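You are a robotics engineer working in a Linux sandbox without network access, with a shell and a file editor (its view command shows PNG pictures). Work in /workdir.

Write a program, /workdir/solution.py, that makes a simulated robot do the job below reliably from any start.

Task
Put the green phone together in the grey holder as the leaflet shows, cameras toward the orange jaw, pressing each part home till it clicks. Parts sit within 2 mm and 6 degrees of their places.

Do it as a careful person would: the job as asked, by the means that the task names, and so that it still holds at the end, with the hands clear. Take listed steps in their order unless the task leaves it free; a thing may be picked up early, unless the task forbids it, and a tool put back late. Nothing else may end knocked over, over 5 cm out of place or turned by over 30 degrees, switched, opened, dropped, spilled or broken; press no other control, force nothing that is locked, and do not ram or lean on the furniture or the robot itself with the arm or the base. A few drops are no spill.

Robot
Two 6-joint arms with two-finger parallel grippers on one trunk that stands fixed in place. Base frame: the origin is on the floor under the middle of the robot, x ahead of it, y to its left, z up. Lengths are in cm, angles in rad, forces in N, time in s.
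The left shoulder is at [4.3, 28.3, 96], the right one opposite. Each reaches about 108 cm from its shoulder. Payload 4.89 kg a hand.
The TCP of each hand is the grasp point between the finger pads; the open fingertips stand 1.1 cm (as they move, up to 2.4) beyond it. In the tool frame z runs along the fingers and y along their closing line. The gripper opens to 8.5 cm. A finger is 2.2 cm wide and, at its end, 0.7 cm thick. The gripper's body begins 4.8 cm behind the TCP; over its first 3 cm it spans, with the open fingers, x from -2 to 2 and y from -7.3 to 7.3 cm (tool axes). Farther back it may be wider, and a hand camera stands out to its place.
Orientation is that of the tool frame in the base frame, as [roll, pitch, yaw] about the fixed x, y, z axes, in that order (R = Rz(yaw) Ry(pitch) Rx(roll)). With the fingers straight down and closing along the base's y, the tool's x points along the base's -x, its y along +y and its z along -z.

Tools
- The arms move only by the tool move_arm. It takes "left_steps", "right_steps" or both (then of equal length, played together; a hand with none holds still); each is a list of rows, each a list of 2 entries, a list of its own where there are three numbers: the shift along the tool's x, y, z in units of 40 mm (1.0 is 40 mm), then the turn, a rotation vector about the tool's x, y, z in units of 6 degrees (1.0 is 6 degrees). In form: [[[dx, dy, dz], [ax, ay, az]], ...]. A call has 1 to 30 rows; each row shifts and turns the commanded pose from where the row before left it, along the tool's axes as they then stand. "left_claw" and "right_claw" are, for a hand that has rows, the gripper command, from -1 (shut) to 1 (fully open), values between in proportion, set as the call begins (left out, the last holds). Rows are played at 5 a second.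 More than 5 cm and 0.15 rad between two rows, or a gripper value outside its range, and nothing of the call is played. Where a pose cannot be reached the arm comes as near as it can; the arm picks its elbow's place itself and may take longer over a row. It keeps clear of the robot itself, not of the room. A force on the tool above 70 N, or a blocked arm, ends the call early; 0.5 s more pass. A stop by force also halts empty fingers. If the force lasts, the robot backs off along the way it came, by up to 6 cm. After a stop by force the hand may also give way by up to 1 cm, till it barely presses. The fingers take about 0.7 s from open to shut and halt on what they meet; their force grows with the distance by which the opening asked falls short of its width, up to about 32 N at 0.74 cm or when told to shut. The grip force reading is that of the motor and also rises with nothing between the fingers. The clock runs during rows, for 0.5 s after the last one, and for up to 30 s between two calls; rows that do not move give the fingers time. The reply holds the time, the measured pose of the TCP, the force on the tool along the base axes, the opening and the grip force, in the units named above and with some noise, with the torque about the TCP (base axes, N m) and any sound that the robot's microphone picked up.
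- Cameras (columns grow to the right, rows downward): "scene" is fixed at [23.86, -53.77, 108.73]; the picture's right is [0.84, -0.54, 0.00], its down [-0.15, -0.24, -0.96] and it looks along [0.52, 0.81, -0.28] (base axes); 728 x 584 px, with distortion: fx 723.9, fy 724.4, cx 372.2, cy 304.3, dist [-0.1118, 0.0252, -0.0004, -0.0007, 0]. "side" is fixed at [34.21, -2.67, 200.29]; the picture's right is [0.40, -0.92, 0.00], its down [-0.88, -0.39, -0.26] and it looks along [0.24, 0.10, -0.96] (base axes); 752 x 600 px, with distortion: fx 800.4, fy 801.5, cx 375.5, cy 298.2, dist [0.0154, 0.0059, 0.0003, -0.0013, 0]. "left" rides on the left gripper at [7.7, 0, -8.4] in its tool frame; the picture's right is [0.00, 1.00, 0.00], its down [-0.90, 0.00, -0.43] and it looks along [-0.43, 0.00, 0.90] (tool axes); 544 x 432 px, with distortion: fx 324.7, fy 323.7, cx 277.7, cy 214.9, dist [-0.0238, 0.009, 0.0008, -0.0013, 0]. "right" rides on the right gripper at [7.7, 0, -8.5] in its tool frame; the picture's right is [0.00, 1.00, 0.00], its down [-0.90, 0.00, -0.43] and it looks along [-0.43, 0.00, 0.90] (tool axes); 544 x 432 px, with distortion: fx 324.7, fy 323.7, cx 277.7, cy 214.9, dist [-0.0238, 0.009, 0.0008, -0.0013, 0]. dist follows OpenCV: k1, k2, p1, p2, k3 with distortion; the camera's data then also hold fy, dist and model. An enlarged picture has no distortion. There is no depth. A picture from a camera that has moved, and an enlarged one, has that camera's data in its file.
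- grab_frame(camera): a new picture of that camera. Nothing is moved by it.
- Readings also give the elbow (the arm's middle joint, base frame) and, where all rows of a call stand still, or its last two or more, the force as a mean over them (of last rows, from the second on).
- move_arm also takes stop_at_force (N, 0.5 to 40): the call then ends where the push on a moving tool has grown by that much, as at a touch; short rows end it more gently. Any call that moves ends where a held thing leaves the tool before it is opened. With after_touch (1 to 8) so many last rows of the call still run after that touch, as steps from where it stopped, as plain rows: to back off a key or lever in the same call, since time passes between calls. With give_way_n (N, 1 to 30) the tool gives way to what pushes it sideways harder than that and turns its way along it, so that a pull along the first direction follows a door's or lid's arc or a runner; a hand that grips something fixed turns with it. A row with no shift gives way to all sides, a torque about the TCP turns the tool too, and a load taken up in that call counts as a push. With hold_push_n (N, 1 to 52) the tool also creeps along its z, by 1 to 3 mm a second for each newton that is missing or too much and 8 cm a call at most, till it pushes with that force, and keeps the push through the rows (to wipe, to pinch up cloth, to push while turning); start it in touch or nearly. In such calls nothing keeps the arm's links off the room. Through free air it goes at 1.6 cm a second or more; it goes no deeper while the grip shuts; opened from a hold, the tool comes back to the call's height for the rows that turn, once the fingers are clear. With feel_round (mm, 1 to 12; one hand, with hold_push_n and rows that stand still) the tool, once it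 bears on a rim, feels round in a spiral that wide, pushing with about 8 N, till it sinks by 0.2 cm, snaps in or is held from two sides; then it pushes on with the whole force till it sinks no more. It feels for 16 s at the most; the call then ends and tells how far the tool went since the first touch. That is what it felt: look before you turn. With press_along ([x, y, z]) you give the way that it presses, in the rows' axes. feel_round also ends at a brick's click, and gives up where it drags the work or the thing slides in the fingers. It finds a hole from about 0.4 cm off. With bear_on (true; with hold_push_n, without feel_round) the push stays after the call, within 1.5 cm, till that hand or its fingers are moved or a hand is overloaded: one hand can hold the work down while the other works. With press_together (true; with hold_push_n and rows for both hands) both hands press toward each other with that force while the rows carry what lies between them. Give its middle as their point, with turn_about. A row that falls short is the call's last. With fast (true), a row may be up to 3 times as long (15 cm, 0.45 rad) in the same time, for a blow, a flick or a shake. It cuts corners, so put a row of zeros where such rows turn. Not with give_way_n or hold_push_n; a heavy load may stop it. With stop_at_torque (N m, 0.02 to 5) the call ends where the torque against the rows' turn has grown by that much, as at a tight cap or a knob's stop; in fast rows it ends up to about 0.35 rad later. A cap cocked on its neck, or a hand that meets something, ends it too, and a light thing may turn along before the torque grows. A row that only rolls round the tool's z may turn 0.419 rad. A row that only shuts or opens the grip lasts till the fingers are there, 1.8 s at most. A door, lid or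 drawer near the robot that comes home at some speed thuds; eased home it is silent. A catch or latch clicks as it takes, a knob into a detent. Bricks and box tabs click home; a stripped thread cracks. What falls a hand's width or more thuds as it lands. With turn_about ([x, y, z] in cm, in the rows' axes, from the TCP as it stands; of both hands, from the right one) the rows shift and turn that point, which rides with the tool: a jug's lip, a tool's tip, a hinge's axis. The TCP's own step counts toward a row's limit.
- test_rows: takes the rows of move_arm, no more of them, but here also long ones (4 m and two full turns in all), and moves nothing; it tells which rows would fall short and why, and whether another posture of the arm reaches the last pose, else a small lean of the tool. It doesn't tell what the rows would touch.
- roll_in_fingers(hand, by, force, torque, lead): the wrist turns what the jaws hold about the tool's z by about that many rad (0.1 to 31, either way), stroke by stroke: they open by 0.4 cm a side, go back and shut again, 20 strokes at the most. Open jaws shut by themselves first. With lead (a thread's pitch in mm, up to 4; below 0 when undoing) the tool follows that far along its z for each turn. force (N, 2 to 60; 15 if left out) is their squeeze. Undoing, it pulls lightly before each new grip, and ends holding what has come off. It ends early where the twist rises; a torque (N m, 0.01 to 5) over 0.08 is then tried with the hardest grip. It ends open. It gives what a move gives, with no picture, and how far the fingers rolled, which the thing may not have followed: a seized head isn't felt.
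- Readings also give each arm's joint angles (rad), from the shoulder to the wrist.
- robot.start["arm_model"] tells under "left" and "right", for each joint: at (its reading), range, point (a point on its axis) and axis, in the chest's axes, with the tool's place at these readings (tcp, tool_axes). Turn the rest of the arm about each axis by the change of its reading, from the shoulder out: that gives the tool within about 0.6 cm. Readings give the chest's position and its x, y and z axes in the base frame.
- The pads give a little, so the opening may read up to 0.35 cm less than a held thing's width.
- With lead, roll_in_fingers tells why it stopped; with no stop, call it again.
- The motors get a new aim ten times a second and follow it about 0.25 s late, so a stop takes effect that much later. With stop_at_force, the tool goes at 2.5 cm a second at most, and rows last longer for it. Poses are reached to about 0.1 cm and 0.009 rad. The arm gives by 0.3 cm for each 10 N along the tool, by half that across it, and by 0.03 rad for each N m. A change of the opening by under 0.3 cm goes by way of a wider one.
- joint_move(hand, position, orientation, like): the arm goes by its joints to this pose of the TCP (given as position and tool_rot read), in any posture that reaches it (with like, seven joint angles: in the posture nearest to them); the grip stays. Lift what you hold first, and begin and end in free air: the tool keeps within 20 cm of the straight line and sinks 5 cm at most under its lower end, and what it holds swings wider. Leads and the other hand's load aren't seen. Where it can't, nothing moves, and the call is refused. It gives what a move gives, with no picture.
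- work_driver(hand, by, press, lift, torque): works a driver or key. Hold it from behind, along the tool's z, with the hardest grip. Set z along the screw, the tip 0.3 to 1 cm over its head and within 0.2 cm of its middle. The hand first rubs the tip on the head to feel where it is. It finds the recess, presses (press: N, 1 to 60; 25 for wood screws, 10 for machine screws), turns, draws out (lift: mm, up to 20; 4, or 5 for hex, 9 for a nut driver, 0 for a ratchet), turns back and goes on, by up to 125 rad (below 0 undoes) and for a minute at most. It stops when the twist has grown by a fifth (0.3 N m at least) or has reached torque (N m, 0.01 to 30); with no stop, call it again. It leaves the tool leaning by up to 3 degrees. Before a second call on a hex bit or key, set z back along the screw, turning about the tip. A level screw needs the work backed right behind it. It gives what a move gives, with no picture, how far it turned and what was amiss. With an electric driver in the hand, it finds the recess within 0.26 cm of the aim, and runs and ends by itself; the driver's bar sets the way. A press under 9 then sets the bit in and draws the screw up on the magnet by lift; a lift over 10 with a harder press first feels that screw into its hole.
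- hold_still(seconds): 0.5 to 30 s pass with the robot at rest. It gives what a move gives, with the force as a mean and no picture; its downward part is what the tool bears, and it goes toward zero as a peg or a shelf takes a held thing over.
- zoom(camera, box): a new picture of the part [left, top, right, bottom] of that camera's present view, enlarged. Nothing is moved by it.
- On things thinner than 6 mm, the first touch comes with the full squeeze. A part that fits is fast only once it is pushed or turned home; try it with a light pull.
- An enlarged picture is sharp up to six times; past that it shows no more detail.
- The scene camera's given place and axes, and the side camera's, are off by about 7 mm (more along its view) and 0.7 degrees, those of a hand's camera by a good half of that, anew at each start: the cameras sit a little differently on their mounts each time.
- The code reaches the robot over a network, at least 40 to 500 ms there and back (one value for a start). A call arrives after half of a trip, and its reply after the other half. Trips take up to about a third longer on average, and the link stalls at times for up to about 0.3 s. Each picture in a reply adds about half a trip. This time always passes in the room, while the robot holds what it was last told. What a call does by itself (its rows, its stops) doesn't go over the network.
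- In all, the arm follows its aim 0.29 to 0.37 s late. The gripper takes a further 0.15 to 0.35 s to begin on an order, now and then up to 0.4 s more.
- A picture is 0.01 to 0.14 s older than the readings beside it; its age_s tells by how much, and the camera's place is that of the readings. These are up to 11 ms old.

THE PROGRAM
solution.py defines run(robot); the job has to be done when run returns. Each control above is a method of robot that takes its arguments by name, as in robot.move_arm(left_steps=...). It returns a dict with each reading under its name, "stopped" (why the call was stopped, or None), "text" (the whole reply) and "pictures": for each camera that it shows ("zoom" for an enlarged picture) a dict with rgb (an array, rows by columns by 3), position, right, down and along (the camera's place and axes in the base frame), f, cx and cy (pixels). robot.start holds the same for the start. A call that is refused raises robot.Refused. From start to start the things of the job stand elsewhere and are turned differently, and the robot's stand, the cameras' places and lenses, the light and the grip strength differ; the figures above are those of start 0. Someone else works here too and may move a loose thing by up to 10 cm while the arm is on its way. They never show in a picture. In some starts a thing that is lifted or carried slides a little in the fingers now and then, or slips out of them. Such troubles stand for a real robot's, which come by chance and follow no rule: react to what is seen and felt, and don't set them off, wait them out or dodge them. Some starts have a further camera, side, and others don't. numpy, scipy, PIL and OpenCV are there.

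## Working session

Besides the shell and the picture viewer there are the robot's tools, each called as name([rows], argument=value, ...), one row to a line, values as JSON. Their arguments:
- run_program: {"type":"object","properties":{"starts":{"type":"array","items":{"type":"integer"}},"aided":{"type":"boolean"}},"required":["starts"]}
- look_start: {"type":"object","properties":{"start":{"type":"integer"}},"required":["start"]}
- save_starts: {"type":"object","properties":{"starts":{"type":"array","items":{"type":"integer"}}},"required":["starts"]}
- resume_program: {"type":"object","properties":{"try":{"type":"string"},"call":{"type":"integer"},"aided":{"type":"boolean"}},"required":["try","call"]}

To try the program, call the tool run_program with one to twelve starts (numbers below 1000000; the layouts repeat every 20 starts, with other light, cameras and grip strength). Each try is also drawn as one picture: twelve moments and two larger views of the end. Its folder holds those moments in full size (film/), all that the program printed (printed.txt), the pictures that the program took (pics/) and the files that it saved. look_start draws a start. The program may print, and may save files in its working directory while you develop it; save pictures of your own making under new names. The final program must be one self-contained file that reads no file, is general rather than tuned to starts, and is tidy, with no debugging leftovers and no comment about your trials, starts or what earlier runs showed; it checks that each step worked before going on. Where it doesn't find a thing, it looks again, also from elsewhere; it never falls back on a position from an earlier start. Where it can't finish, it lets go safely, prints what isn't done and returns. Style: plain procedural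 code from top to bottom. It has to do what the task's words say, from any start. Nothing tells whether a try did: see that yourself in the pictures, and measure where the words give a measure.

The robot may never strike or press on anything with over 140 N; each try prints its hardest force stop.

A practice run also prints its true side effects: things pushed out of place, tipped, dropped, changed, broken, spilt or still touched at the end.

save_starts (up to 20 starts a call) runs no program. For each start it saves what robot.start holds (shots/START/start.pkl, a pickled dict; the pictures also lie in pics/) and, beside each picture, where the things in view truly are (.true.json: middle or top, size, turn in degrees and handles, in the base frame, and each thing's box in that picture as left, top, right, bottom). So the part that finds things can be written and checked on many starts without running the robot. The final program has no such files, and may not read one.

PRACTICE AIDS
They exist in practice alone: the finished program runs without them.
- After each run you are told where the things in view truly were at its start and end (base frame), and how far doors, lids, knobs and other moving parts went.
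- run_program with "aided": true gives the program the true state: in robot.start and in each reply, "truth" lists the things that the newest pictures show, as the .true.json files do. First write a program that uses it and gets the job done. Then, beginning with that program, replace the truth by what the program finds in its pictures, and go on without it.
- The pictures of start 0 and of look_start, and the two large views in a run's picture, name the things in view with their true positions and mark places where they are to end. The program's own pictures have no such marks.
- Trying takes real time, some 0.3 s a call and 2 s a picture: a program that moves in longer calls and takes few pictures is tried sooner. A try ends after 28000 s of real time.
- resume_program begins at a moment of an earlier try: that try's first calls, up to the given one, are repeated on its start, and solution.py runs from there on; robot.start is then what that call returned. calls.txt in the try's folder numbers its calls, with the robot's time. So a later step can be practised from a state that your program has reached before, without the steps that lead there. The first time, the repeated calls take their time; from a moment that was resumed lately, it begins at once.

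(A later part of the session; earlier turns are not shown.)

View /workdir/my/ov_a1.png

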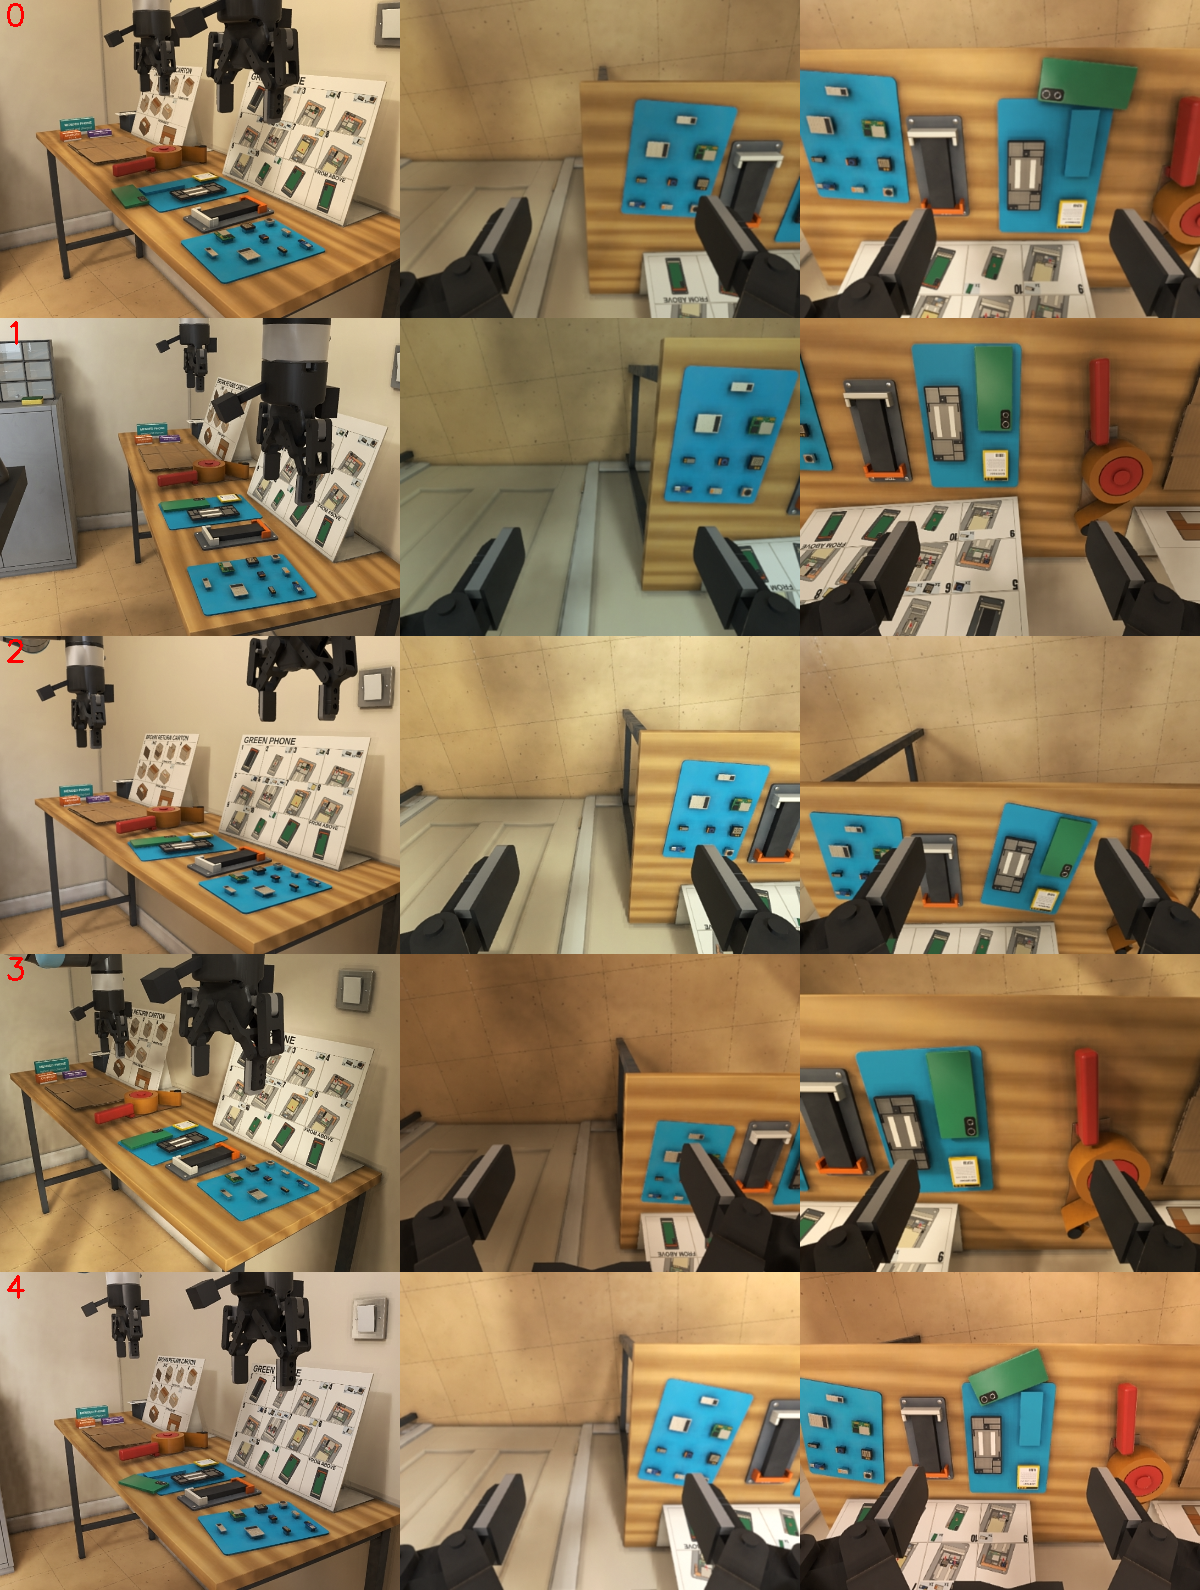

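View /workdir/my/ov_a2.png

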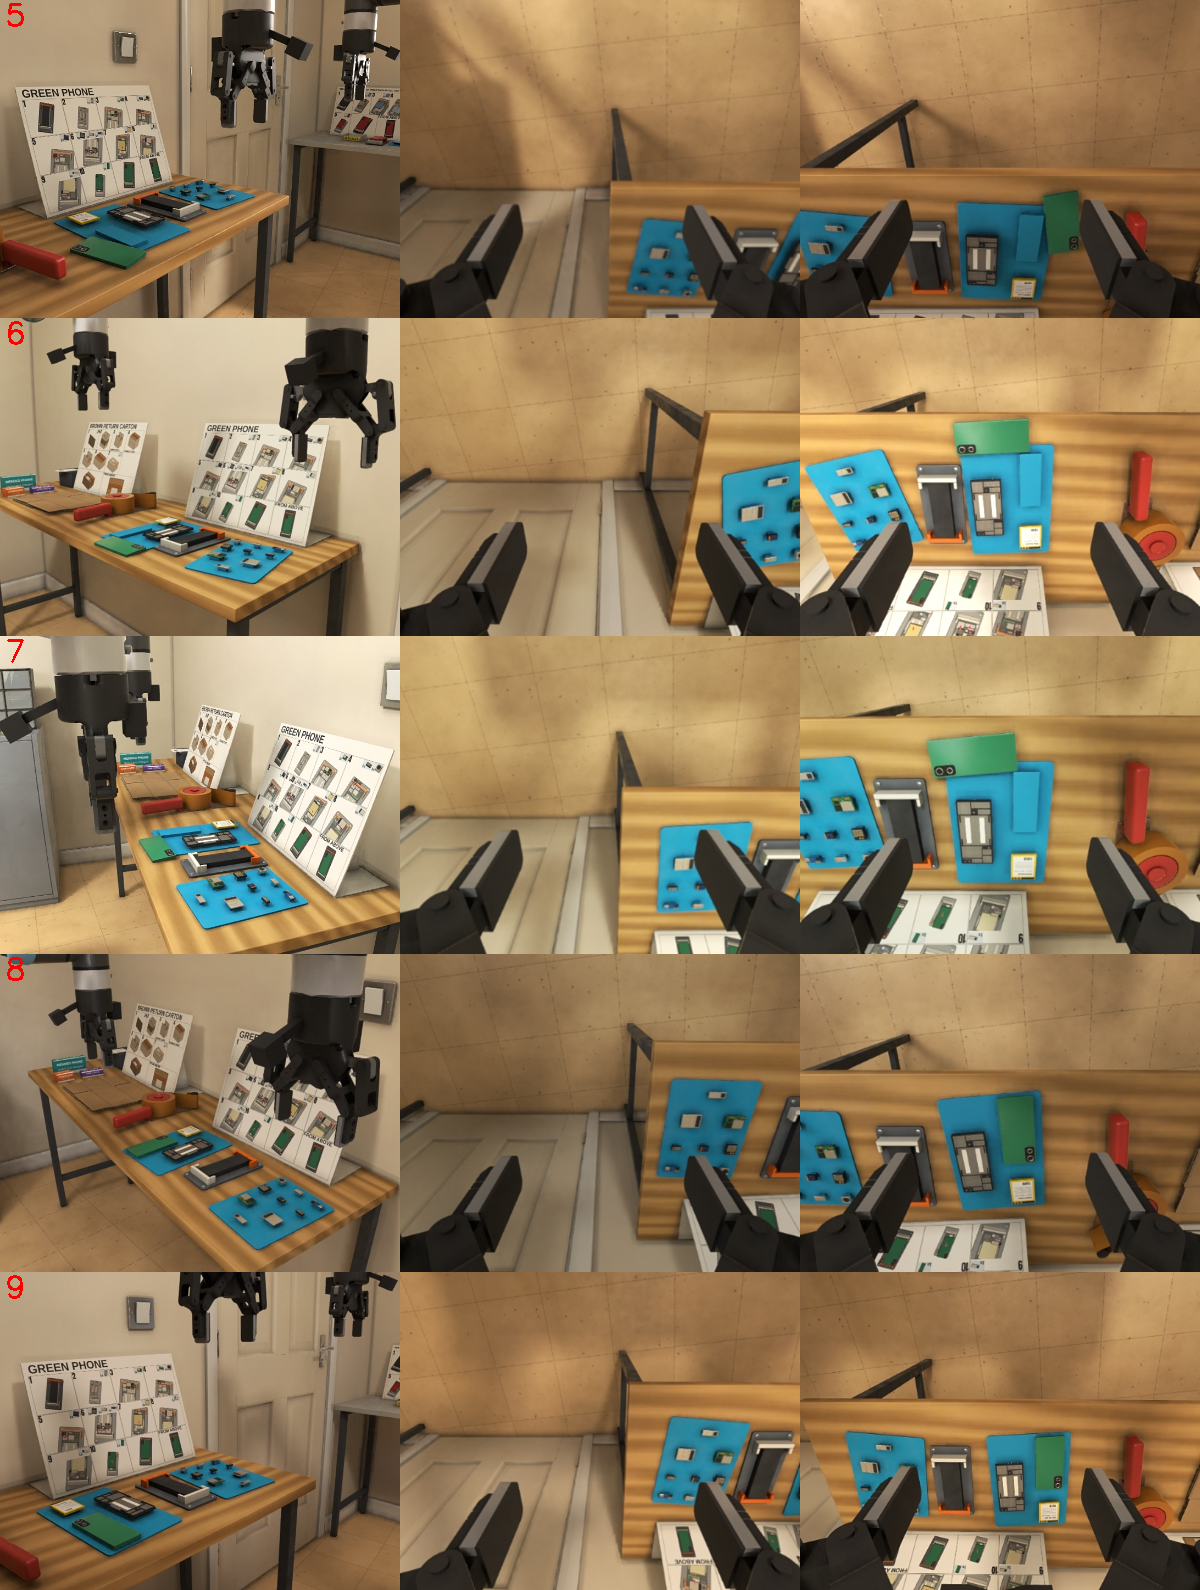

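View /workdir/my/ov_b1.png

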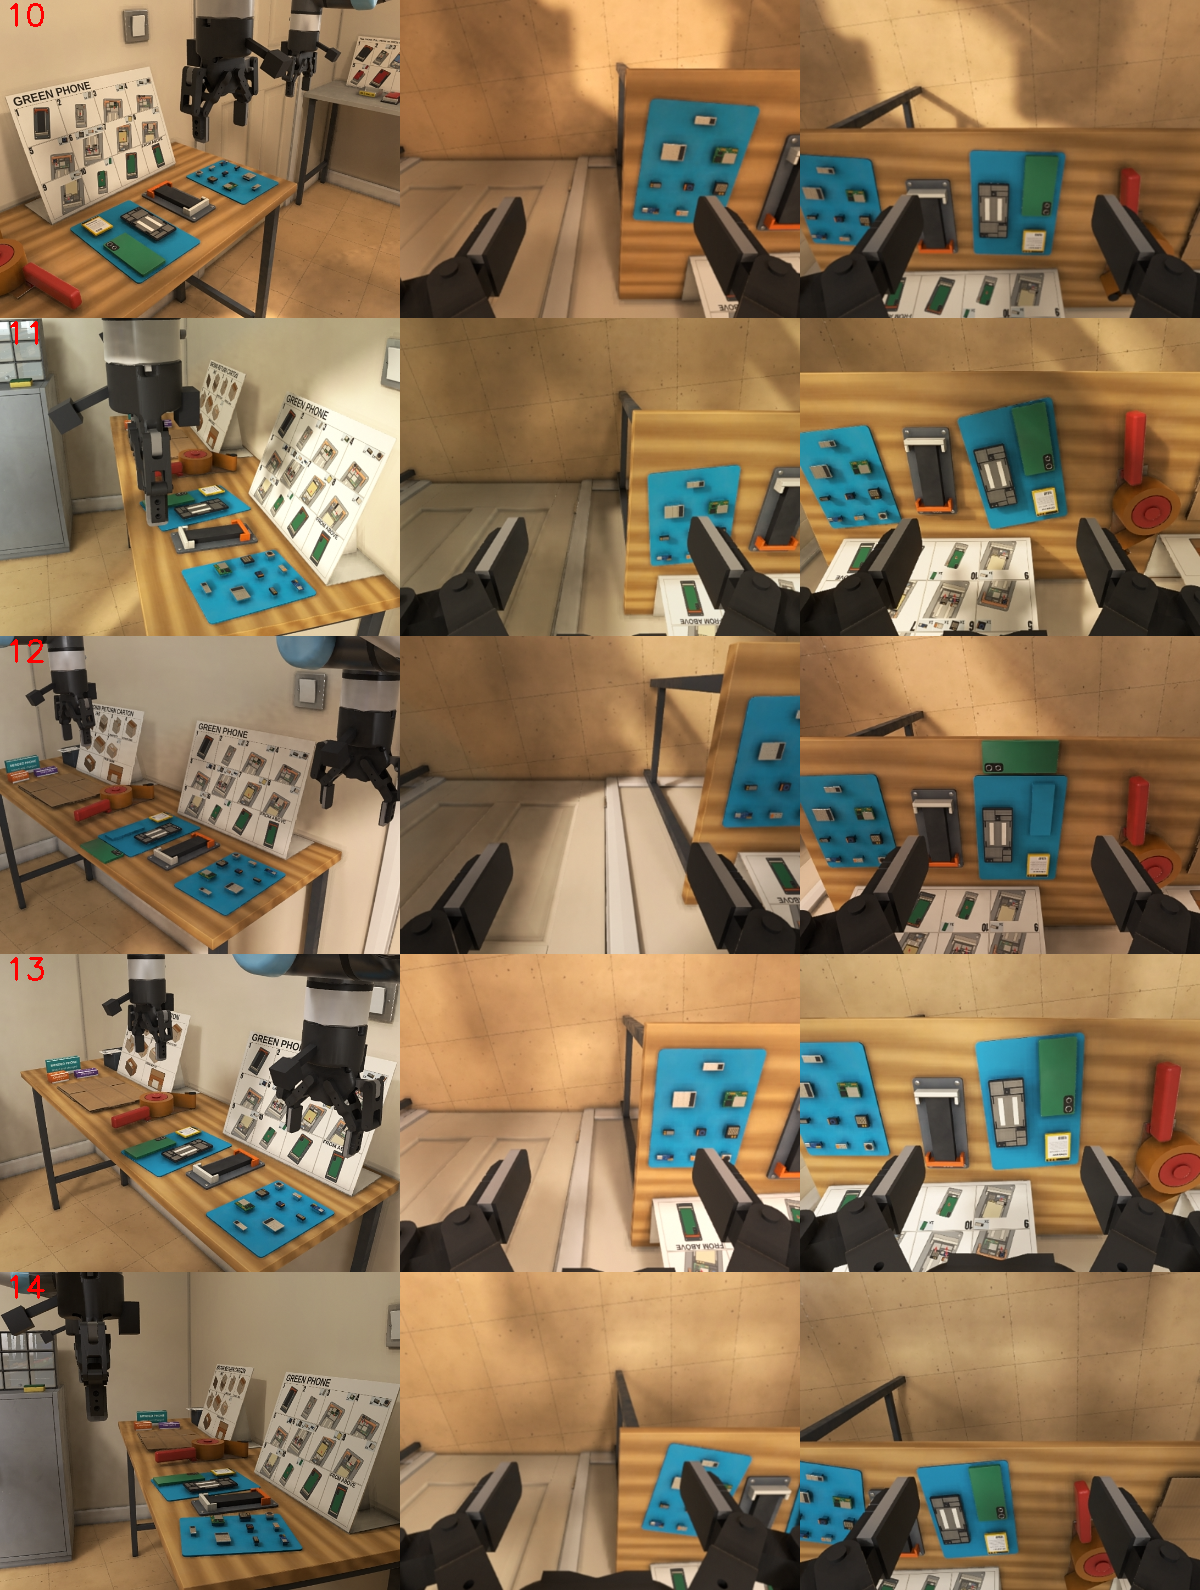

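View /workdir/my/ov_b2.png

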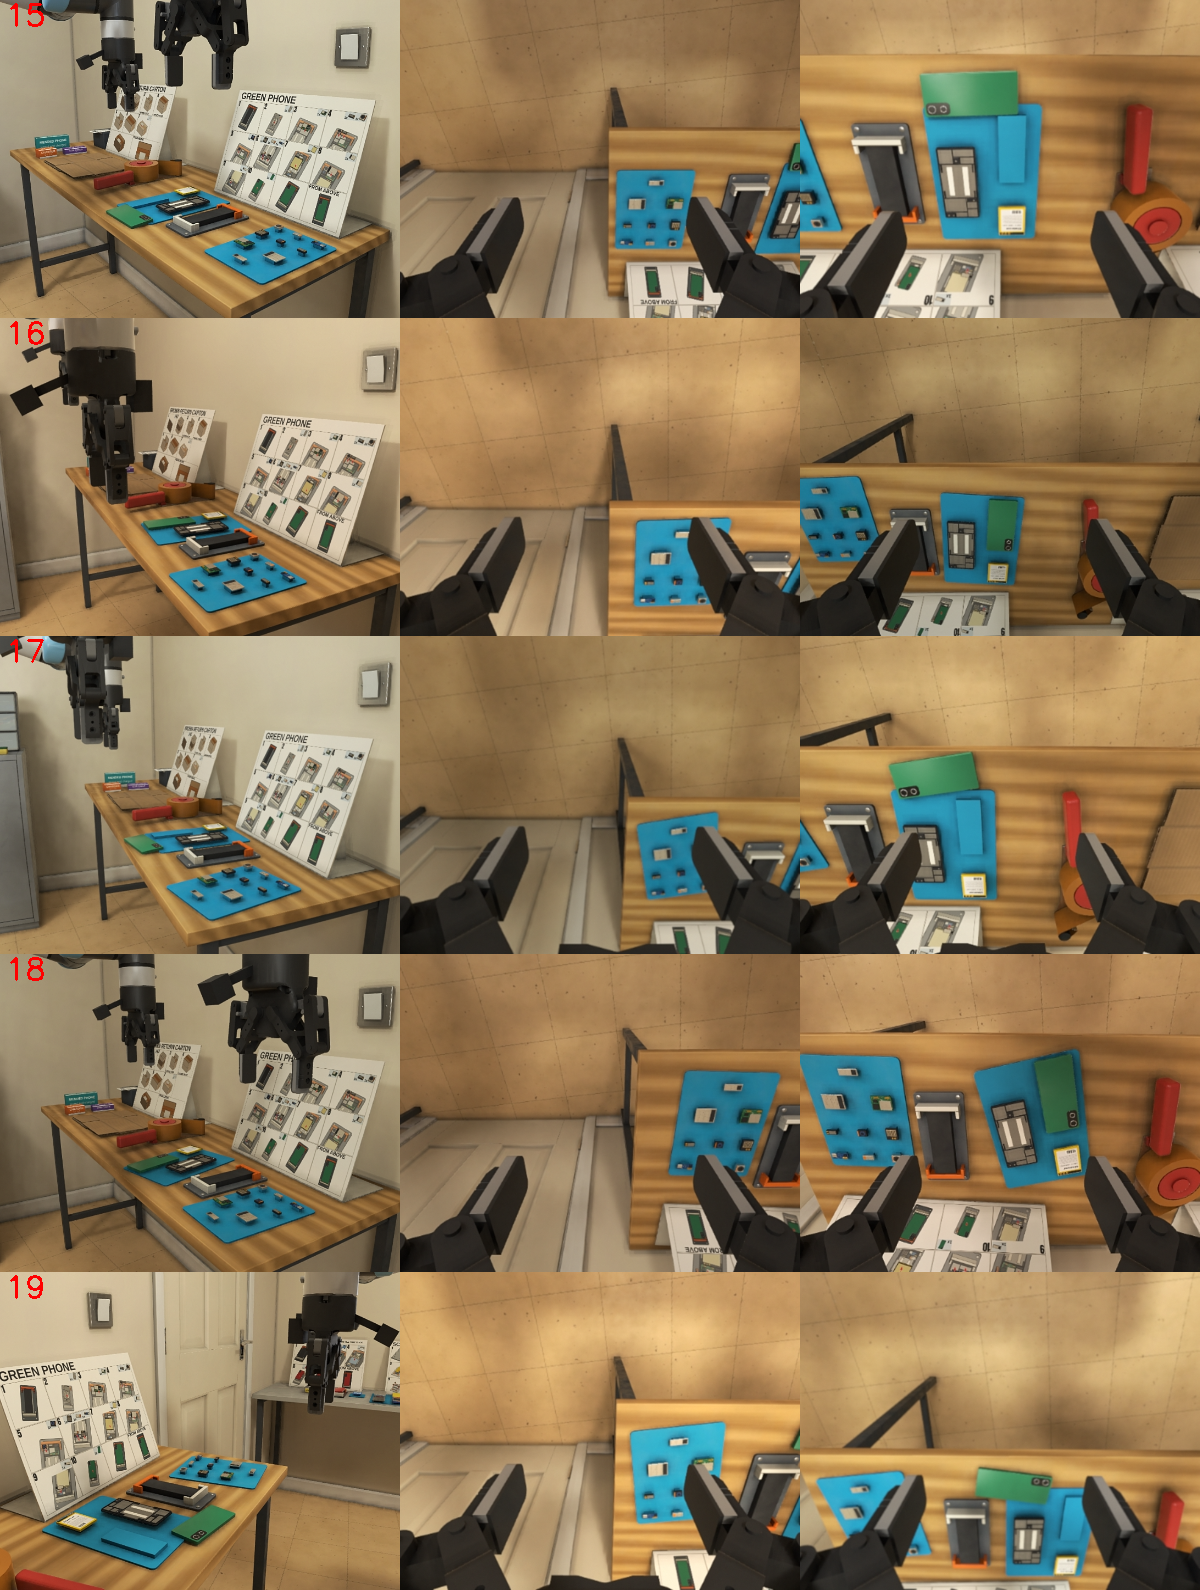

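```bash
cd /workdir; python3 -c "
import json,glob,pickle,collections
T=collections.defaultdict(dict)
for i in range(20):
    for f in glob.glob(f'shots/{i}/pics/*.true.json'):
        for t in json.load(open(f))['things']: T[t['name']][i]=t
print(list(T))
for n in ['bare phone frame','green back shell','slim battery','large parts mat','small parts mat','green phone leaflet','red tape gun']:
    print(n)
    for i in range(20):
        t=T[n].get(i)
        if t: print('  ',i,t['centre'],t['size'],t['yaw'],t['tilt'],t['foot_top_z'])
for i in range(20):
    s=pickle.load(open(f'shots/{i}/start.pkl','rb')); print(i,s['left_position'],s['left_tool_rot'],s['right_position'],s['right_tool_rot'],s['chest position'],list(s['pictures']),s['pictures']['left']['f'],s['pictures']['left']['rgb'].shape)
"
```

```text
['bare phone frame', 'main board', 'main camera', 'earpiece', 'wide camera', 'usb board', 'vibration motor', 'loudspeaker', 'slim battery', 'board cover', 'port cover', 'green back shell', 'large parts mat', 'small parts mat', 'green phone leaflet', 'red tape gun', 'brown return carton right bottom flap', 'brown return carton right wall']
bare phone frame
   0 [70.7, 23.8, 75.5] [5.8, 13.0, 0.6] -90.0 0 [75.2, 75.8]
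   1 [68.1, 12.0, 75.5] [5.8, 13.0, 0.6] -90.0 0 [75.2, 75.8]
   2 [77.2, 19.6, 75.5] [5.8, 13.0, 0.6] -102.0 0 [75.2, 75.8]
   3 [80.7, 10.9, 75.5] [5.8, 13.0, 0.6] -87.0 0 [75.2, 75.8]
   4 [70.5, 6.8, 75.5] [5.8, 13.0, 0.6] -90.0 0 [75.2, 75.8]
   5 [84.3, 5.4, 75.5] [5.8, 13.0, 0.6] -93.0 0 [75.2, 75.8]
   6 [79.7, 9.0, 75.5] [5.8, 13.0, 0.6] -88.0 0 [75.2, 75.8]
   7 [80.5, 11.8, 75.5] [5.8, 13.0, 0.6] -90.0 0 [75.2, 75.8]
   8 [77.8, 17.5, 75.5] [5.8, 13.0, 0.6] -84.0 0 [75.2, 75.8]
   9 [75.7, 27.7, 75.5] [5.8, 13.0, 0.6] -86.0 0 [75.2, 75.8]
   10 [72.4, 22.2, 75.5] [5.8, 13.0, 0.6] -92.0 0 [75.2, 75.8]
   11 [75.4, 27.6, 75.5] [5.8, 13.0, 0.6] -77.0 0 [75.2, 75.8]
   12 [75.5, 21.8, 75.5] [5.8, 13.0, 0.6] -90.0 0 [75.2, 75.8]
   13 [67.0, 21.9, 75.5] [5.8, 13.0, 0.6] -85.0 0 [75.2, 75.8]
   14 [82.6, 6.5, 75.5] [5.8, 13.0, 0.6] -84.0 0 [75.2, 75.8]
   15 [80.6, 11.0, 75.5] [5.8, 13.0, 0.6] -89.0 0 [75.2, 75.8]
   16 [89.6, 5.1, 75.5] [5.8, 13.0, 0.6] -94.0 0 [75.2, 75.8]
   17 [85.5, 16.8, 75.5] [5.8, 13.0, 0.6] -90.0 0 [75.2, 75.8]
   18 [73.5, 28.0, 75.5] [5.8, 13.0, 0.6] -77.0 0 [75.2, 75.8]
   19 [85.5, 21.8, 75.5] [5.8, 13.0, 0.6] -90.0 0 [75.2, 75.8]
green back shell
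   0 [56.2, 32.0, 74.6] [5.8, 13.0, 0.8] 174.0 4 [74.0, 75.2]
   1 [62.4, 20.4, 75.0] [5.8, 13.0, 0.8] -90.0 0 [74.6, 75.4]
   2 [73.5, 29.0, 75.0] [5.8, 13.0, 0.8] -102.0 0 [74.6, 75.4]
   3 [74.7, 19.0, 75.0] [5.8, 13.0, 0.8] -87.0 0 [74.6, 75.4]
   4 [57.1, 10.9, 74.7] [5.8, 13.0, 0.8] -158.0 4 [74.0, 75.5]
   5 [76.1, 19.8, 74.6] [5.8, 13.0, 0.8] -81.0 4 [74.0, 75.2]
   6 [65.4, 10.1, 74.6] [5.8, 13.0, 0.8] -177.0 4 [74.0, 75.3]
   7 [67.0, 12.1, 74.6] [5.8, 13.0, 0.8] -175.0 4 [74.0, 75.3]
   8 [71.4, 25.3, 75.0] [5.8, 13.0, 0.8] -84.0 0 [74.6, 75.4]
   9 [69.5, 35.6, 75.0] [5.8, 13.0, 0.8] -86.0 0 [74.6, 75.4]
   10 [67.0, 30.8, 75.0] [5.8, 13.0, 0.8] -92.0 0 [74.6, 75.4]
   11 [68.1, 34.6, 75.0] [5.8, 13.0, 0.8] -77.0 0 [74.6, 75.4]
   12 [59.5, 25.8, 74.4] [5.8, 13.0, 0.8] -180.0 0 [74.0, 74.8]
   13 [60.7, 29.7, 75.0] [5.8, 13.0, 0.8] -85.0 0 [74.6, 75.4]
   14 [76.2, 14.3, 75.0] [5.8, 13.0, 0.8] -84.0 0 [74.6, 75.4]
   15 [66.5, 13.5, 74.7] [5.8, 13.0, 0.8] -178.0 5 [74.0, 75.3]
   16 [84.6, 13.9, 75.0] [5.8, 13.0, 0.8] -94.0 0 [74.6, 75.4]
   17 [70.5, 20.2, 74.6] [5.8, 13.0, 0.8] -171.0 4 [74.0, 75.3]
   18 [66.1, 34.8, 75.0] [5.8, 13.0, 0.8] -77.0 0 [74.6, 75.4]
   19 [72.3, 18.6, 74.7] [5.8, 13.0, 0.8] -8.0 3 [74.0, 75.3]
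slim battery
   0 [78.1, 32.2, 75.4] [4.5, 6.0, 0.5] -90.0 0 [75.2, 75.7]
   1 [75.4, 20.5, 75.4] [4.5, 6.0, 0.5] -90.0 0 [75.2, 75.7]
   2 [86.2, 26.3, 75.4] [4.5, 6.0, 0.5] -102.0 0 [75.2, 75.7]
   3 [87.7, 19.7, 75.4] [4.5, 6.0, 0.5] -87.0 0 [75.2, 75.7]
   4 [77.9, 15.2, 75.4] [4.5, 6.0, 0.5] -90.0 0 [75.2, 75.7]
   5 [92.1, 13.5, 75.4] [4.5, 6.0, 0.5] -93.0 0 [75.2, 75.7]
   6 [86.8, 17.7, 75.4] [4.5, 6.0, 0.5] -88.0 0 [75.2, 75.7]
   7 [87.9, 20.2, 75.4] [4.5, 6.0, 0.5] -90.0 0 [75.2, 75.7]
   8 [84.4, 26.6, 75.4] [4.5, 6.0, 0.5] -84.0 0 [75.2, 75.7]
   9 [82.5, 36.5, 75.4] [4.5, 6.0, 0.5] -86.0 0 [75.2, 75.7]
   10 [80.0, 30.4, 75.4] [4.5, 6.0, 0.5] -92.0 0 [75.2, 75.7]
   11 [80.8, 37.4, 75.4] [4.5, 6.0, 0.5] -77.0 0 [75.2, 75.7]
   12 [82.9, 30.2, 75.4] [4.5, 6.0, 0.5] -90.0 0 [75.2, 75.7]
   13 [73.6, 30.9, 75.4] [4.5, 6.0, 0.5] -85.0 0 [75.2, 75.7]
   14 [89.2, 15.6, 75.4] [4.5, 6.0, 0.5] -84.0 0 [75.2, 75.7]
   15 [87.9, 19.5, 75.4] [4.5, 6.0, 0.5] -89.0 0 [75.2, 75.7]
   16 [97.6, 13.0, 75.4] [4.5, 6.0, 0.5] -94.0 0 [75.2, 75.7]
   17 [92.9, 25.2, 75.4] [4.5, 6.0, 0.5] -90.0 0 [75.2, 75.7]
   18 [78.8, 37.8, 75.4] [4.5, 6.0, 0.5] -77.0 0 [75.2, 75.7]
   19 [92.9, 30.2, 75.4] [4.5, 6.0, 0.5] -90.0 0 [75.2, 75.7]
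large parts mat
   0 [70.7, 28.0, 74.6] [17.0, 25.0, 1.2] -90.0 0 [74.0, 75.2]
   1 [68.1, 16.2, 74.6] [17.0, 25.0, 1.2] -90.0 0 [74.0, 75.2]
   2 [78.1, 23.7, 74.6] [17.0, 25.0, 1.2] -102.0 0 [74.0, 75.2]
   3 [80.5, 15.1, 74.6] [17.0, 25.0, 1.2] -87.0 0 [74.0, 75.2]
   4 [70.5, 11.0, 74.6] [17.0, 25.0, 1.2] -90.0 0 [74.0, 75.2]
   5 [84.5, 9.6, 74.6] [17.0, 25.0, 1.2] -93.0 0 [74.0, 75.2]
   6 [79.6, 13.2, 74.6] [17.0, 25.0, 1.2] -88.0 0 [74.0, 75.2]
   7 [80.5, 16.0, 74.6] [17.0, 25.0, 1.2] -90.0 0 [74.0, 75.2]
   8 [77.4, 21.7, 74.6] [17.0, 25.0, 1.2] -84.0 0 [74.0, 75.2]
   9 [75.4, 31.8, 74.6] [17.0, 25.0, 1.2] -86.0 0 [74.0, 75.2]
   10 [72.5, 26.4, 74.6] [17.0, 25.0, 1.2] -92.0 0 [74.0, 75.2]
   11 [74.5, 31.7, 74.6] [17.0, 25.0, 1.2] -77.0 0 [74.0, 75.2]
   12 [75.5, 26.0, 74.6] [17.0, 25.0, 1.2] -90.0 0 [74.0, 75.2]
   13 [66.6, 26.1, 74.6] [17.0, 25.0, 1.2] -85.0 0 [74.0, 75.2]
   14 [82.2, 10.7, 74.6] [17.0, 25.0, 1.2] -84.0 0 [74.0, 75.2]
   15 [80.5, 15.2, 74.6] [17.0, 25.0, 1.2] -89.0 0 [74.0, 75.2]
   16 [89.9, 9.3, 74.6] [17.0, 25.0, 1.2] -94.0 0 [74.0, 75.2]
   17 [85.5, 21.0, 74.6] [17.0, 25.0, 1.2] -90.0 0 [74.0, 75.2]
   18 [72.5, 32.0, 74.6] [17.0, 25.0, 1.2] -77.0 0 [74.0, 75.2]
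   19 [85.5, 26.0, 74.6] [17.0, 25.0, 1.2] -90.0 0 [74.0, 75.2]
small parts mat
   0 [65.2, -3.5, 74.6] [16.0, 21.5, 1.2] -95.0 0 [74.0, 75.2]
   1 [65.9, -18.3, 74.6] [16.0, 21.5, 1.2] -92.0 0 [74.0, 75.2]
   2 [77.4, -9.2, 74.6] [16.0, 21.5, 1.2] -94.0 0 [74.0, 75.2]
   4 [68.9, -22.3, 74.6] [16.0, 21.5, 1.2] -101.0 0 [74.0, 75.2]
   6 [79.8, -15.3, 74.6] [16.0, 21.5, 1.2] -77.0 0 [74.0, 75.2]
   7 [78.2, -13.6, 74.6] [16.0, 21.5, 1.2] -86.0 0 [74.0, 75.2]
   8 [78.4, -13.0, 74.6] [16.0, 21.5, 1.2] -92.0 0 [74.0, 75.2]
   9 [74.0, 1.1, 74.6] [16.0, 21.5, 1.2] -95.0 0 [74.0, 75.2]
   10 [71.6, -8.4, 74.6] [16.0, 21.5, 1.2] -94.0 0 [74.0, 75.2]
   11 [76.8, -2.1, 74.6] [16.0, 21.5, 1.2] -84.0 0 [74.0, 75.2]
   12 [73.6, -7.7, 74.6] [16.0, 21.5, 1.2] -89.0 0 [74.0, 75.2]
   13 [65.7, -9.1, 74.6] [16.0, 21.5, 1.2] -90.0 0 [74.0, 75.2]
   14 [80.3, -19.2, 74.6] [16.0, 21.5, 1.2] -100.0 0 [74.0, 75.2]
   15 [80.5, -19.4, 74.6] [16.0, 21.5, 1.2] -90.0 0 [74.0, 75.2]
   16 [84.2, -21.1, 74.6] [16.0, 21.5, 1.2] -88.0 0 [74.0, 75.2]
   17 [80.4, -12.4, 74.6] [16.0, 21.5, 1.2] -79.0 0 [74.0, 75.2]
   18 [70.4, 1.2, 74.6] [16.0, 21.5, 1.2] -92.0 0 [74.0, 75.2]
   19 [81.1, -7.4, 74.6] [16.0, 21.5, 1.2] -83.0 0 [74.0, 75.2]
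green phone leaflet
   0 [92.2, 13.7, 88.5] [42.0, 13.6, 29.0] -89.0 0 [74.0, 103.0]
   1 [90.8, 4.2, 88.5] [42.0, 13.6, 29.0] -86.0 0 [74.0, 103.0]
   7 [101.9, 0.0, 88.5] [42.0, 13.6, 29.0] -90.0 0 [74.0, 103.0]
   11 [97.7, 14.0, 88.5] [42.0, 13.6, 29.0] -90.0 0 [74.0, 103.0]
   13 [90.1, 5.7, 88.5] [42.0, 13.6, 29.0] -88.0 0 [74.0, 103.0]
   15 [102.5, -3.5, 88.5] [42.0, 13.6, 29.0] -90.0 0 [74.0, 103.0]
   18 [96.6, 13.4, 88.5] [42.0, 13.6, 29.0] -93.0 0 [74.0, 103.0]
red tape gun
   0 [72.4, 50.4, 76.9] [30.7, 12.5, 5.8] 10.0 0 [74.0, 79.8]
   1 [72.4, 40.4, 76.9] [30.7, 12.5, 5.8] 10.0 0 [74.0, 79.8]
   3 [82.4, 40.4, 76.9] [30.7, 12.5, 5.8] 10.0 0 [74.0, 79.8]
   4 [72.4, 35.4, 76.9] [30.7, 12.5, 5.8] 10.0 0 [74.0, 79.8]
   7 [82.4, 40.4, 76.9] [30.7, 12.5, 5.8] 10.0 0 [74.0, 79.8]
   8 [82.4, 45.4, 76.9] [30.7, 12.5, 5.8] 10.0 0 [74.0, 79.8]
   11 [77.4, 55.4, 76.9] [30.7, 12.5, 5.8] 10.0 0 [74.0, 79.8]
   13 [72.4, 50.4, 76.9] [30.7, 12.5, 5.8] 10.0 0 [74.0, 79.8]
   15 [82.4, 40.4, 76.9] [30.7, 12.5, 5.8] 10.0 0 [74.0, 79.8]
   17 [87.4, 45.4, 76.9] [30.7, 12.5, 5.8] 10.0 0 [74.0, 79.8]
   18 [77.4, 55.4, 76.9] [30.7, 12.5, 5.8] 10.0 0 [74.0, 79.8]
0 [58.99, 21.75, 101.04] [-3.141, 0.0, 3.141] [53.99, -15.02, 101.72] [-3.142, 0.0, -3.142] [0.02, 0.01, 96.0] ['scene', 'right', 'left', 'side'] 324.7 (432, 544, 3)
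1 [66.04, 21.89, 107.44] [3.141, 0.0, -3.142] [62.61, -36.69, 101.77] [-3.138, 0.002, -3.141] [-0.0, -0.01, 96.0] ['scene', 'right', 'left', 'side'] 324.7 (432, 544, 3)
2 [53.0, 18.26, 101.96] [3.141, 0.0, 3.142] [61.58, -30.1, 106.58] [3.142, 0.0, -3.141] [-0.0, 0.02, 95.98] ['scene', 'right', 'left', 'side'] 324.7 (432, 544, 3)
3 [69.71, 26.08, 98.18] [3.141, 0.0, -3.141] [56.15, -33.64, 106.81] [3.142, 0.0, -3.141] [-0.01, 0.01, 96.01] ['scene', 'right', 'left', 'side'] 324.7 (432, 544, 3)
4 [55.04, 10.65, 107.4] [-3.142, 0.0, 3.141] [55.51, -38.99, 105.49] [-3.14, 0.0, 3.142] [0.02, -0.01, 96.01] ['scene', 'right', 'left', 'side'] 324.7 (432, 544, 3)
5 [55.27, 9.24, 98.73] [3.141, 0.0, -3.142] [51.6, -35.33, 101.34] [3.142, 0.0, -3.141] [-0.02, 0.01, 96.02] ['scene', 'right', 'left', 'side'] 324.7 (432, 544, 3)
6 [61.11, 12.14, 107.5] [3.142, 0.0, 3.141] [62.85, -43.47, 99.75] [3.141, 0.0, -3.142] [0.01, 0.01, 96.02] ['scene', 'right', 'left', 'side'] 324.7 (432, 544, 3)
7 [64.3, 16.59, 101.51] [-3.141, 0.0, -3.142] [52.46, -31.7, 100.83] [-3.141, 0.0, 3.142] [-0.01, -0.02, 96.0] ['scene', 'right', 'left', 'side'] 324.7 (432, 544, 3)
8 [58.46, 22.95, 101.69] [3.141, 0.0, 3.142] [63.0, -32.31, 104.93] [-3.141, 0.0, -3.141] [0.0, -0.01, 96.0] ['scene', 'right', 'left', 'side'] 324.7 (432, 544, 3)
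9 [49.54, 26.26, 107.9] [3.142, 0.0, 3.141] [53.03, -18.23, 108.56] [-3.142, 0.0, -3.142] [0.0, 0.0, 95.99] ['scene', 'right', 'left', 'side'] 324.7 (432, 544, 3)
10 [50.32, 24.7, 104.17] [3.141, 0.0, -3.142] [60.97, -21.82, 99.54] [3.141, 0.0, 3.141] [-0.01, 0.01, 95.99] ['scene', 'right', 'left', 'side'] 324.7 (432, 544, 3)
11 [63.56, 28.85, 107.56] [3.141, 0.0, -3.142] [57.71, -18.55, 102.82] [3.141, 0.0, -3.141] [0.0, -0.0, 95.99] ['scene', 'right', 'left', 'side'] 324.7 (432, 544, 3)
12 [55.35, 23.39, 105.63] [3.142, 0.0, -3.142] [69.02, -36.46, 101.79] [-3.14, 0.002, 3.142] [0.01, -0.02, 95.98] ['scene', 'right', 'left', 'side'] 324.7 (432, 544, 3)
13 [56.69, 21.07, 102.99] [-3.141, 0.0, 3.141] [55.98, -24.69, 100.55] [-3.141, 0.0, -3.142] [0.01, 0.0, 96.0] ['scene', 'right', 'left', 'side'] 324.7 (432, 544, 3)
14 [53.32, 17.33, 102.62] [3.141, 0.0, -3.142] [55.68, -36.81, 102.49] [-3.138, 0.001, -3.142] [-0.01, 0.03, 96.02] ['scene', 'right', 'left', 'side'] 324.7 (432, 544, 3)
15 [67.77, 17.81, 100.59] [-3.141, 0.0, 3.142] [54.53, -29.74, 107.88] [-3.142, 0.0, -3.142] [0.01, -0.01, 95.99] ['scene', 'right', 'left', 'side'] 324.7 (432, 544, 3)
16 [61.33, 14.34, 107.39] [-3.141, 0.0, 3.141] [57.69, -34.69, 98.3] [3.141, 0.0, 3.141] [0.0, 0.02, 96.0] ['scene', 'right', 'left', 'side'] 324.7 (432, 544, 3)
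17 [65.06, 30.71, 99.86] [-3.142, 0.0, -3.141] [52.91, -28.37, 105.48] [3.141, 0.0, -3.141] [0.03, 0.02, 96.0] ['scene', 'right', 'left', 'side'] 324.7 (432, 544, 3)
18 [59.67, 25.93, 102.93] [3.142, 0.0, 3.142] [56.75, -19.2, 103.85] [3.141, 0.0, -3.142] [0.01, -0.0, 96.01] ['scene', 'right', 'left', 'side'] 324.7 (432, 544, 3)
19 [53.47, 16.83, 99.37] [3.141, 0.0, -3.141] [61.56, -20.8, 101.22] [-3.142, 0.0, -3.142] [0.01, 0.0, 95.99] ['scene', 'right', 'left', 'side'] 324.7 (432, 544, 3)
```

```bash
cd /workdir; python3 -c "
import cv2
im=cv2.imread('shots/2/pics/000_scene.png'); print(im.shape)
import json
for t in json.load(open('shots/2/pics/000_scene.true.json'))['things']: print(t['name'],t['box'])
"
cat > solution.py <<'EOF'
import numpy as np, cv2, pickle
def save(name, p):
    cv2.imwrite(name + '.png', p['rgb'][:, :, ::-1])
def run(robot):
    h, w = robot.start['pictures']['scene']['rgb'].shape[:2]
    sx, sy = w / 400, h / 318
    x0, y0, x1, y1 = 218 * sx, 94 * sy, 378 * sx, 234 * sy
    r = robot.zoom(camera='scene', box=[int(x0), int(y0), int(x1), int(y1)])
    print(r['text']); print({k: v for k, v in r['pictures']['zoom'].items() if k != 'rgb'}, r['pictures']['zoom']['rgb'].shape)
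    for j in range(3):
        for i in range(3):
            a = x0 + (x1 - x0) * i * 0.3; b = y0 + (y1 - y0) * j * 0.3
            r = robot.zoom(camera='scene', box=[int(a), int(b), int(a + (x1 - x0) * 0.4), int(b + (y1 - y0) * 0.4)])
            print(r['time'])
EOF
```

```text
(584, 728, 3)
bare phone frame [288, 372, 389, 398]
main board [416, 434, 453, 449]
main camera [497, 416, 515, 425]
earpiece [526, 454, 544, 465]
wide camera [492, 437, 511, 448]
usb board [558, 443, 585, 456]
vibration motor [527, 429, 545, 439]
loudspeaker [458, 423, 485, 435]
slim battery [342, 358, 389, 372]
board cover [460, 457, 501, 476]
port cover [406, 458, 430, 472]
green back shell [236, 365, 331, 390]
large parts mat [232, 362, 431, 414]
small parts mat [362, 420, 605, 511]
```

run_program(starts=[2])

```text
start 2: the program crashed; ended at 1 s after 2 calls; force stops 0; side effects: none; picture: runs/002_start2/film.png
truly, at the start (base frame, cm): bare phone frame middle [77.2, 19.6, 75.5], turned -102.0 degrees; main board middle [74.6, -4.6, 75.4], turned -94.0 degrees; main camera middle [85.6, -4.5, 75.5], turned -94.0 degrees; earpiece middle [79.6, -14.7, 75.4], turned -94.0 degrees; wide camera middle [80.0, -9.4, 75.5], turned -94.0 degrees; usb board middle [84.8, -15.1, 75.4], turned -94.0 degrees; vibration motor middle [85.2, -9.7, 75.4], turned -94.0 degrees; loudspeaker middle [80.4, -4.2, 75.5], turned -94.0 degrees; slim battery middle [86.2, 26.3, 75.4], turned -102.0 degrees; board cover middle [74.0, -12.5, 75.3], turned -94.0 degrees; port cover middle [69.1, -8.6, 75.3], turned -94.0 degrees; green back shell middle [73.5, 29.0, 75.0], turned -102.0 degrees; large parts mat middle [78.1, 23.7, 74.6], turned -102.0 degrees; small parts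 mat middle [77.4, -9.2, 74.6], turned -94.0 degrees
truly, at the end (base frame, cm): bare phone frame middle [77.2, 19.6, 75.5], turned -102.0 degrees; main board middle [74.6, -4.6, 75.4], turned -94.0 degrees; main camera middle [85.6, -4.5, 75.5], turned -94.0 degrees; earpiece middle [79.6, -14.7, 75.4], turned -94.0 degrees; wide camera middle [80.0, -9.4, 75.5], turned -94.0 degrees; usb board middle [84.8, -15.1, 75.4], turned -94.0 degrees; vibration motor middle [85.2, -9.7, 75.4], turned -94.0 degrees; loudspeaker middle [80.4, -4.2, 75.5], turned -94.0 degrees; slim battery middle [86.2, 26.3, 75.4], turned -102.0 degrees; board cover middle [74.0, -12.5, 75.3], turned -94.0 degrees; port cover middle [69.1, -8.6, 75.3], turned -94.0 degrees; green back shell middle [73.5, 29.0, 75.0], turned -102.0 degrees; large parts mat middle [78.1, 23.7, 74.6], turned -102.0 degrees; small parts mat middle [77.4, -9.2, 74.6], turned -94.0 degrees
2.21 times; it has an f, cx and cy of its own
{'position': array([ 26.24, -63.64, 104.81]), 'right': array([ 0.8283, -0.5603,  0.    ]), 'down': array([-0.0971, -0.1435, -0.9849]), 'along': array([ 0.5518,  0.8158, -0.1732]), 'f': 1597.0, 'cx': -18.7, 'cy': 298.9, 'age_s': 0.118} (581, 728, 3)
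Traceback (most recent call last):
  File "solution.py", line 14, in run
    print(r['time'])
          ~^^^^^^^^
KeyError: 'time'
```

```bash
cd /workdir; sed -i "s/print(r\['time'\])/print(r['text'])/" solution.py; ls -R runs/002_start2; cat runs/002_start2/calls.txt
```

```text
runs/002_start2:
calls.txt
film
film.png
pics
printed.txt
solution.py

runs/002_start2/film:
00_0s.png
01_0s.png
02_0s.png
03_0s.png
04_0s.png
05_0s.png
06_1s.png
07_1s.png
08_1s.png
09_1s.png
10_1s.png
11_1s.png

runs/002_start2/pics:
000_left.json
000_left.png
000_right.json
000_right.png
000_scene.json
000_scene.png
000_side.json
000_side.png
001_zoom.json
001_zoom.png
002_zoom.json
002_zoom.png
1 0.3 s zoom
2 0.8 s zoom
```

run_program(starts=[2])

```text
start 2: the program ran to its end; ended at 5 s after 10 calls; force stops 0; side effects: none; picture: runs/003_start2/film.png
truly, at the start (base frame, cm): bare phone frame middle [77.2, 19.6, 75.5], turned -102.0 degrees; main board middle [74.6, -4.6, 75.4], turned -94.0 degrees; main camera middle [85.6, -4.5, 75.5], turned -94.0 degrees; earpiece middle [79.6, -14.7, 75.4], turned -94.0 degrees; wide camera middle [80.0, -9.4, 75.5], turned -94.0 degrees; usb board middle [84.8, -15.1, 75.4], turned -94.0 degrees; vibration motor middle [85.2, -9.7, 75.4], turned -94.0 degrees; loudspeaker middle [80.4, -4.2, 75.5], turned -94.0 degrees; slim battery middle [86.2, 26.3, 75.4], turned -102.0 degrees; board cover middle [74.0, -12.5, 75.3], turned -94.0 degrees; port cover middle [69.1, -8.6, 75.3], turned -94.0 degrees; green back shell middle [73.5, 29.0, 75.0], turned -102.0 degrees; large parts mat middle [78.1, 23.7, 74.6], turned -102.0 degrees; small parts mat middle [77.4, -9.2, 74.6], turned -94.0 degrees
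truly, at the end (base frame, cm): bare phone frame middle [77.2, 19.6, 75.5], turned -102.0 degrees; main board middle [74.6, -4.6, 75.4], turned -94.0 degrees; main camera middle [85.6, -4.5, 75.5], turned -94.0 degrees; earpiece middle [79.6, -14.7, 75.4], turned -94.0 degrees; wide camera middle [80.0, -9.4, 75.5], turned -94.0 degrees; usb board middle [84.8, -15.1, 75.4], turned -94.0 degrees; vibration motor middle [85.2, -9.7, 75.4], turned -94.0 degrees; loudspeaker middle [80.4, -4.2, 75.5], turned -94.0 degrees; slim battery middle [86.2, 26.3, 75.4], turned -102.0 degrees; board cover middle [74.0, -12.5, 75.3], turned -94.0 degrees; port cover middle [69.1, -8.6, 75.3], turned -94.0 degrees; green back shell middle [73.5, 29.0, 75.0], turned -102.0 degrees; large parts mat middle [78.1, 23.7, 74.6], turned -102.0 degrees; small parts mat middle [77.4, -9.2, 74.6], turned -94.0 degrees
2.21 times; it has an f, cx and cy of its own
{'position': array([ 26.24, -63.64, 104.81]), 'right': array([ 0.8283, -0.5603,  0.    ]), 'down': array([-0.0971, -0.1435, -0.9849]), 'along': array([ 0.5518,  0.8158, -0.1732]), 'f': 1597.0, 'cx': -18.7, 'cy': 298.9, 'age_s': 0.111} (581, 728, 3)
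5.59 times; it has an f, cx and cy of its own
5.54 times; it has an f, cx and cy of its own
5.48 times; it has an f, cx and cy of its own
5.61 times; it has an f, cx and cy of its own
5.58 times; it has an f, cx and cy of its own
5.52 times; it has an f, cx and cy of its own
5.59 times; it has an f, cx and cy of its own
5.54 times; it has an f, cx and cy of its own
5.48 times; it has an f, cx and cy of its own
```

View /workdir/runs/003_start2/pics/001_zoom.png

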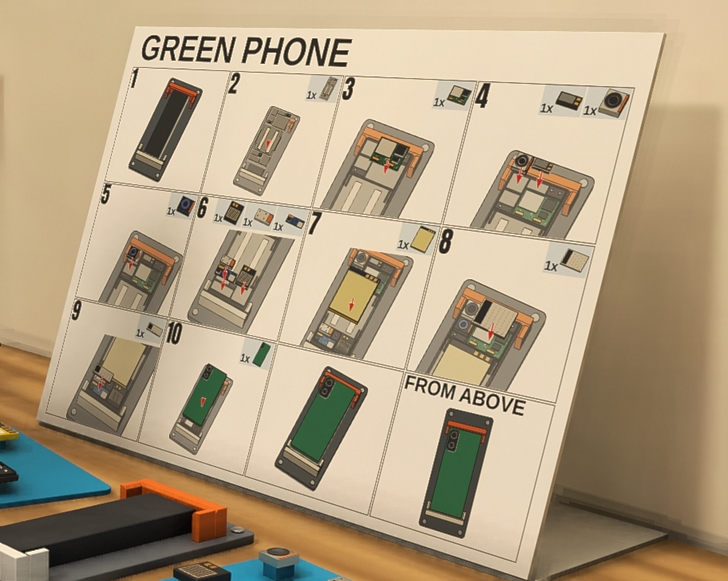

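```bash
cd /workdir; python3 -c "
import cv2, numpy as np
ims=[cv2.resize(cv2.imread(f'runs/003_start2/pics/{i:03d}_zoom.png'),(728,584)) for i in range(2,11)]
cv2.imwrite('my/leaf_a.png',np.vstack([np.hstack([ims[0],ims[1]]),np.hstack([ims[2],ims[3]])]))
cv2.imwrite('my/leaf_b.png',np.vstack([np.hstack([ims[4],ims[5]]),np.hstack([ims[6],ims[7]])]))
"
```

```text
(no output)
```

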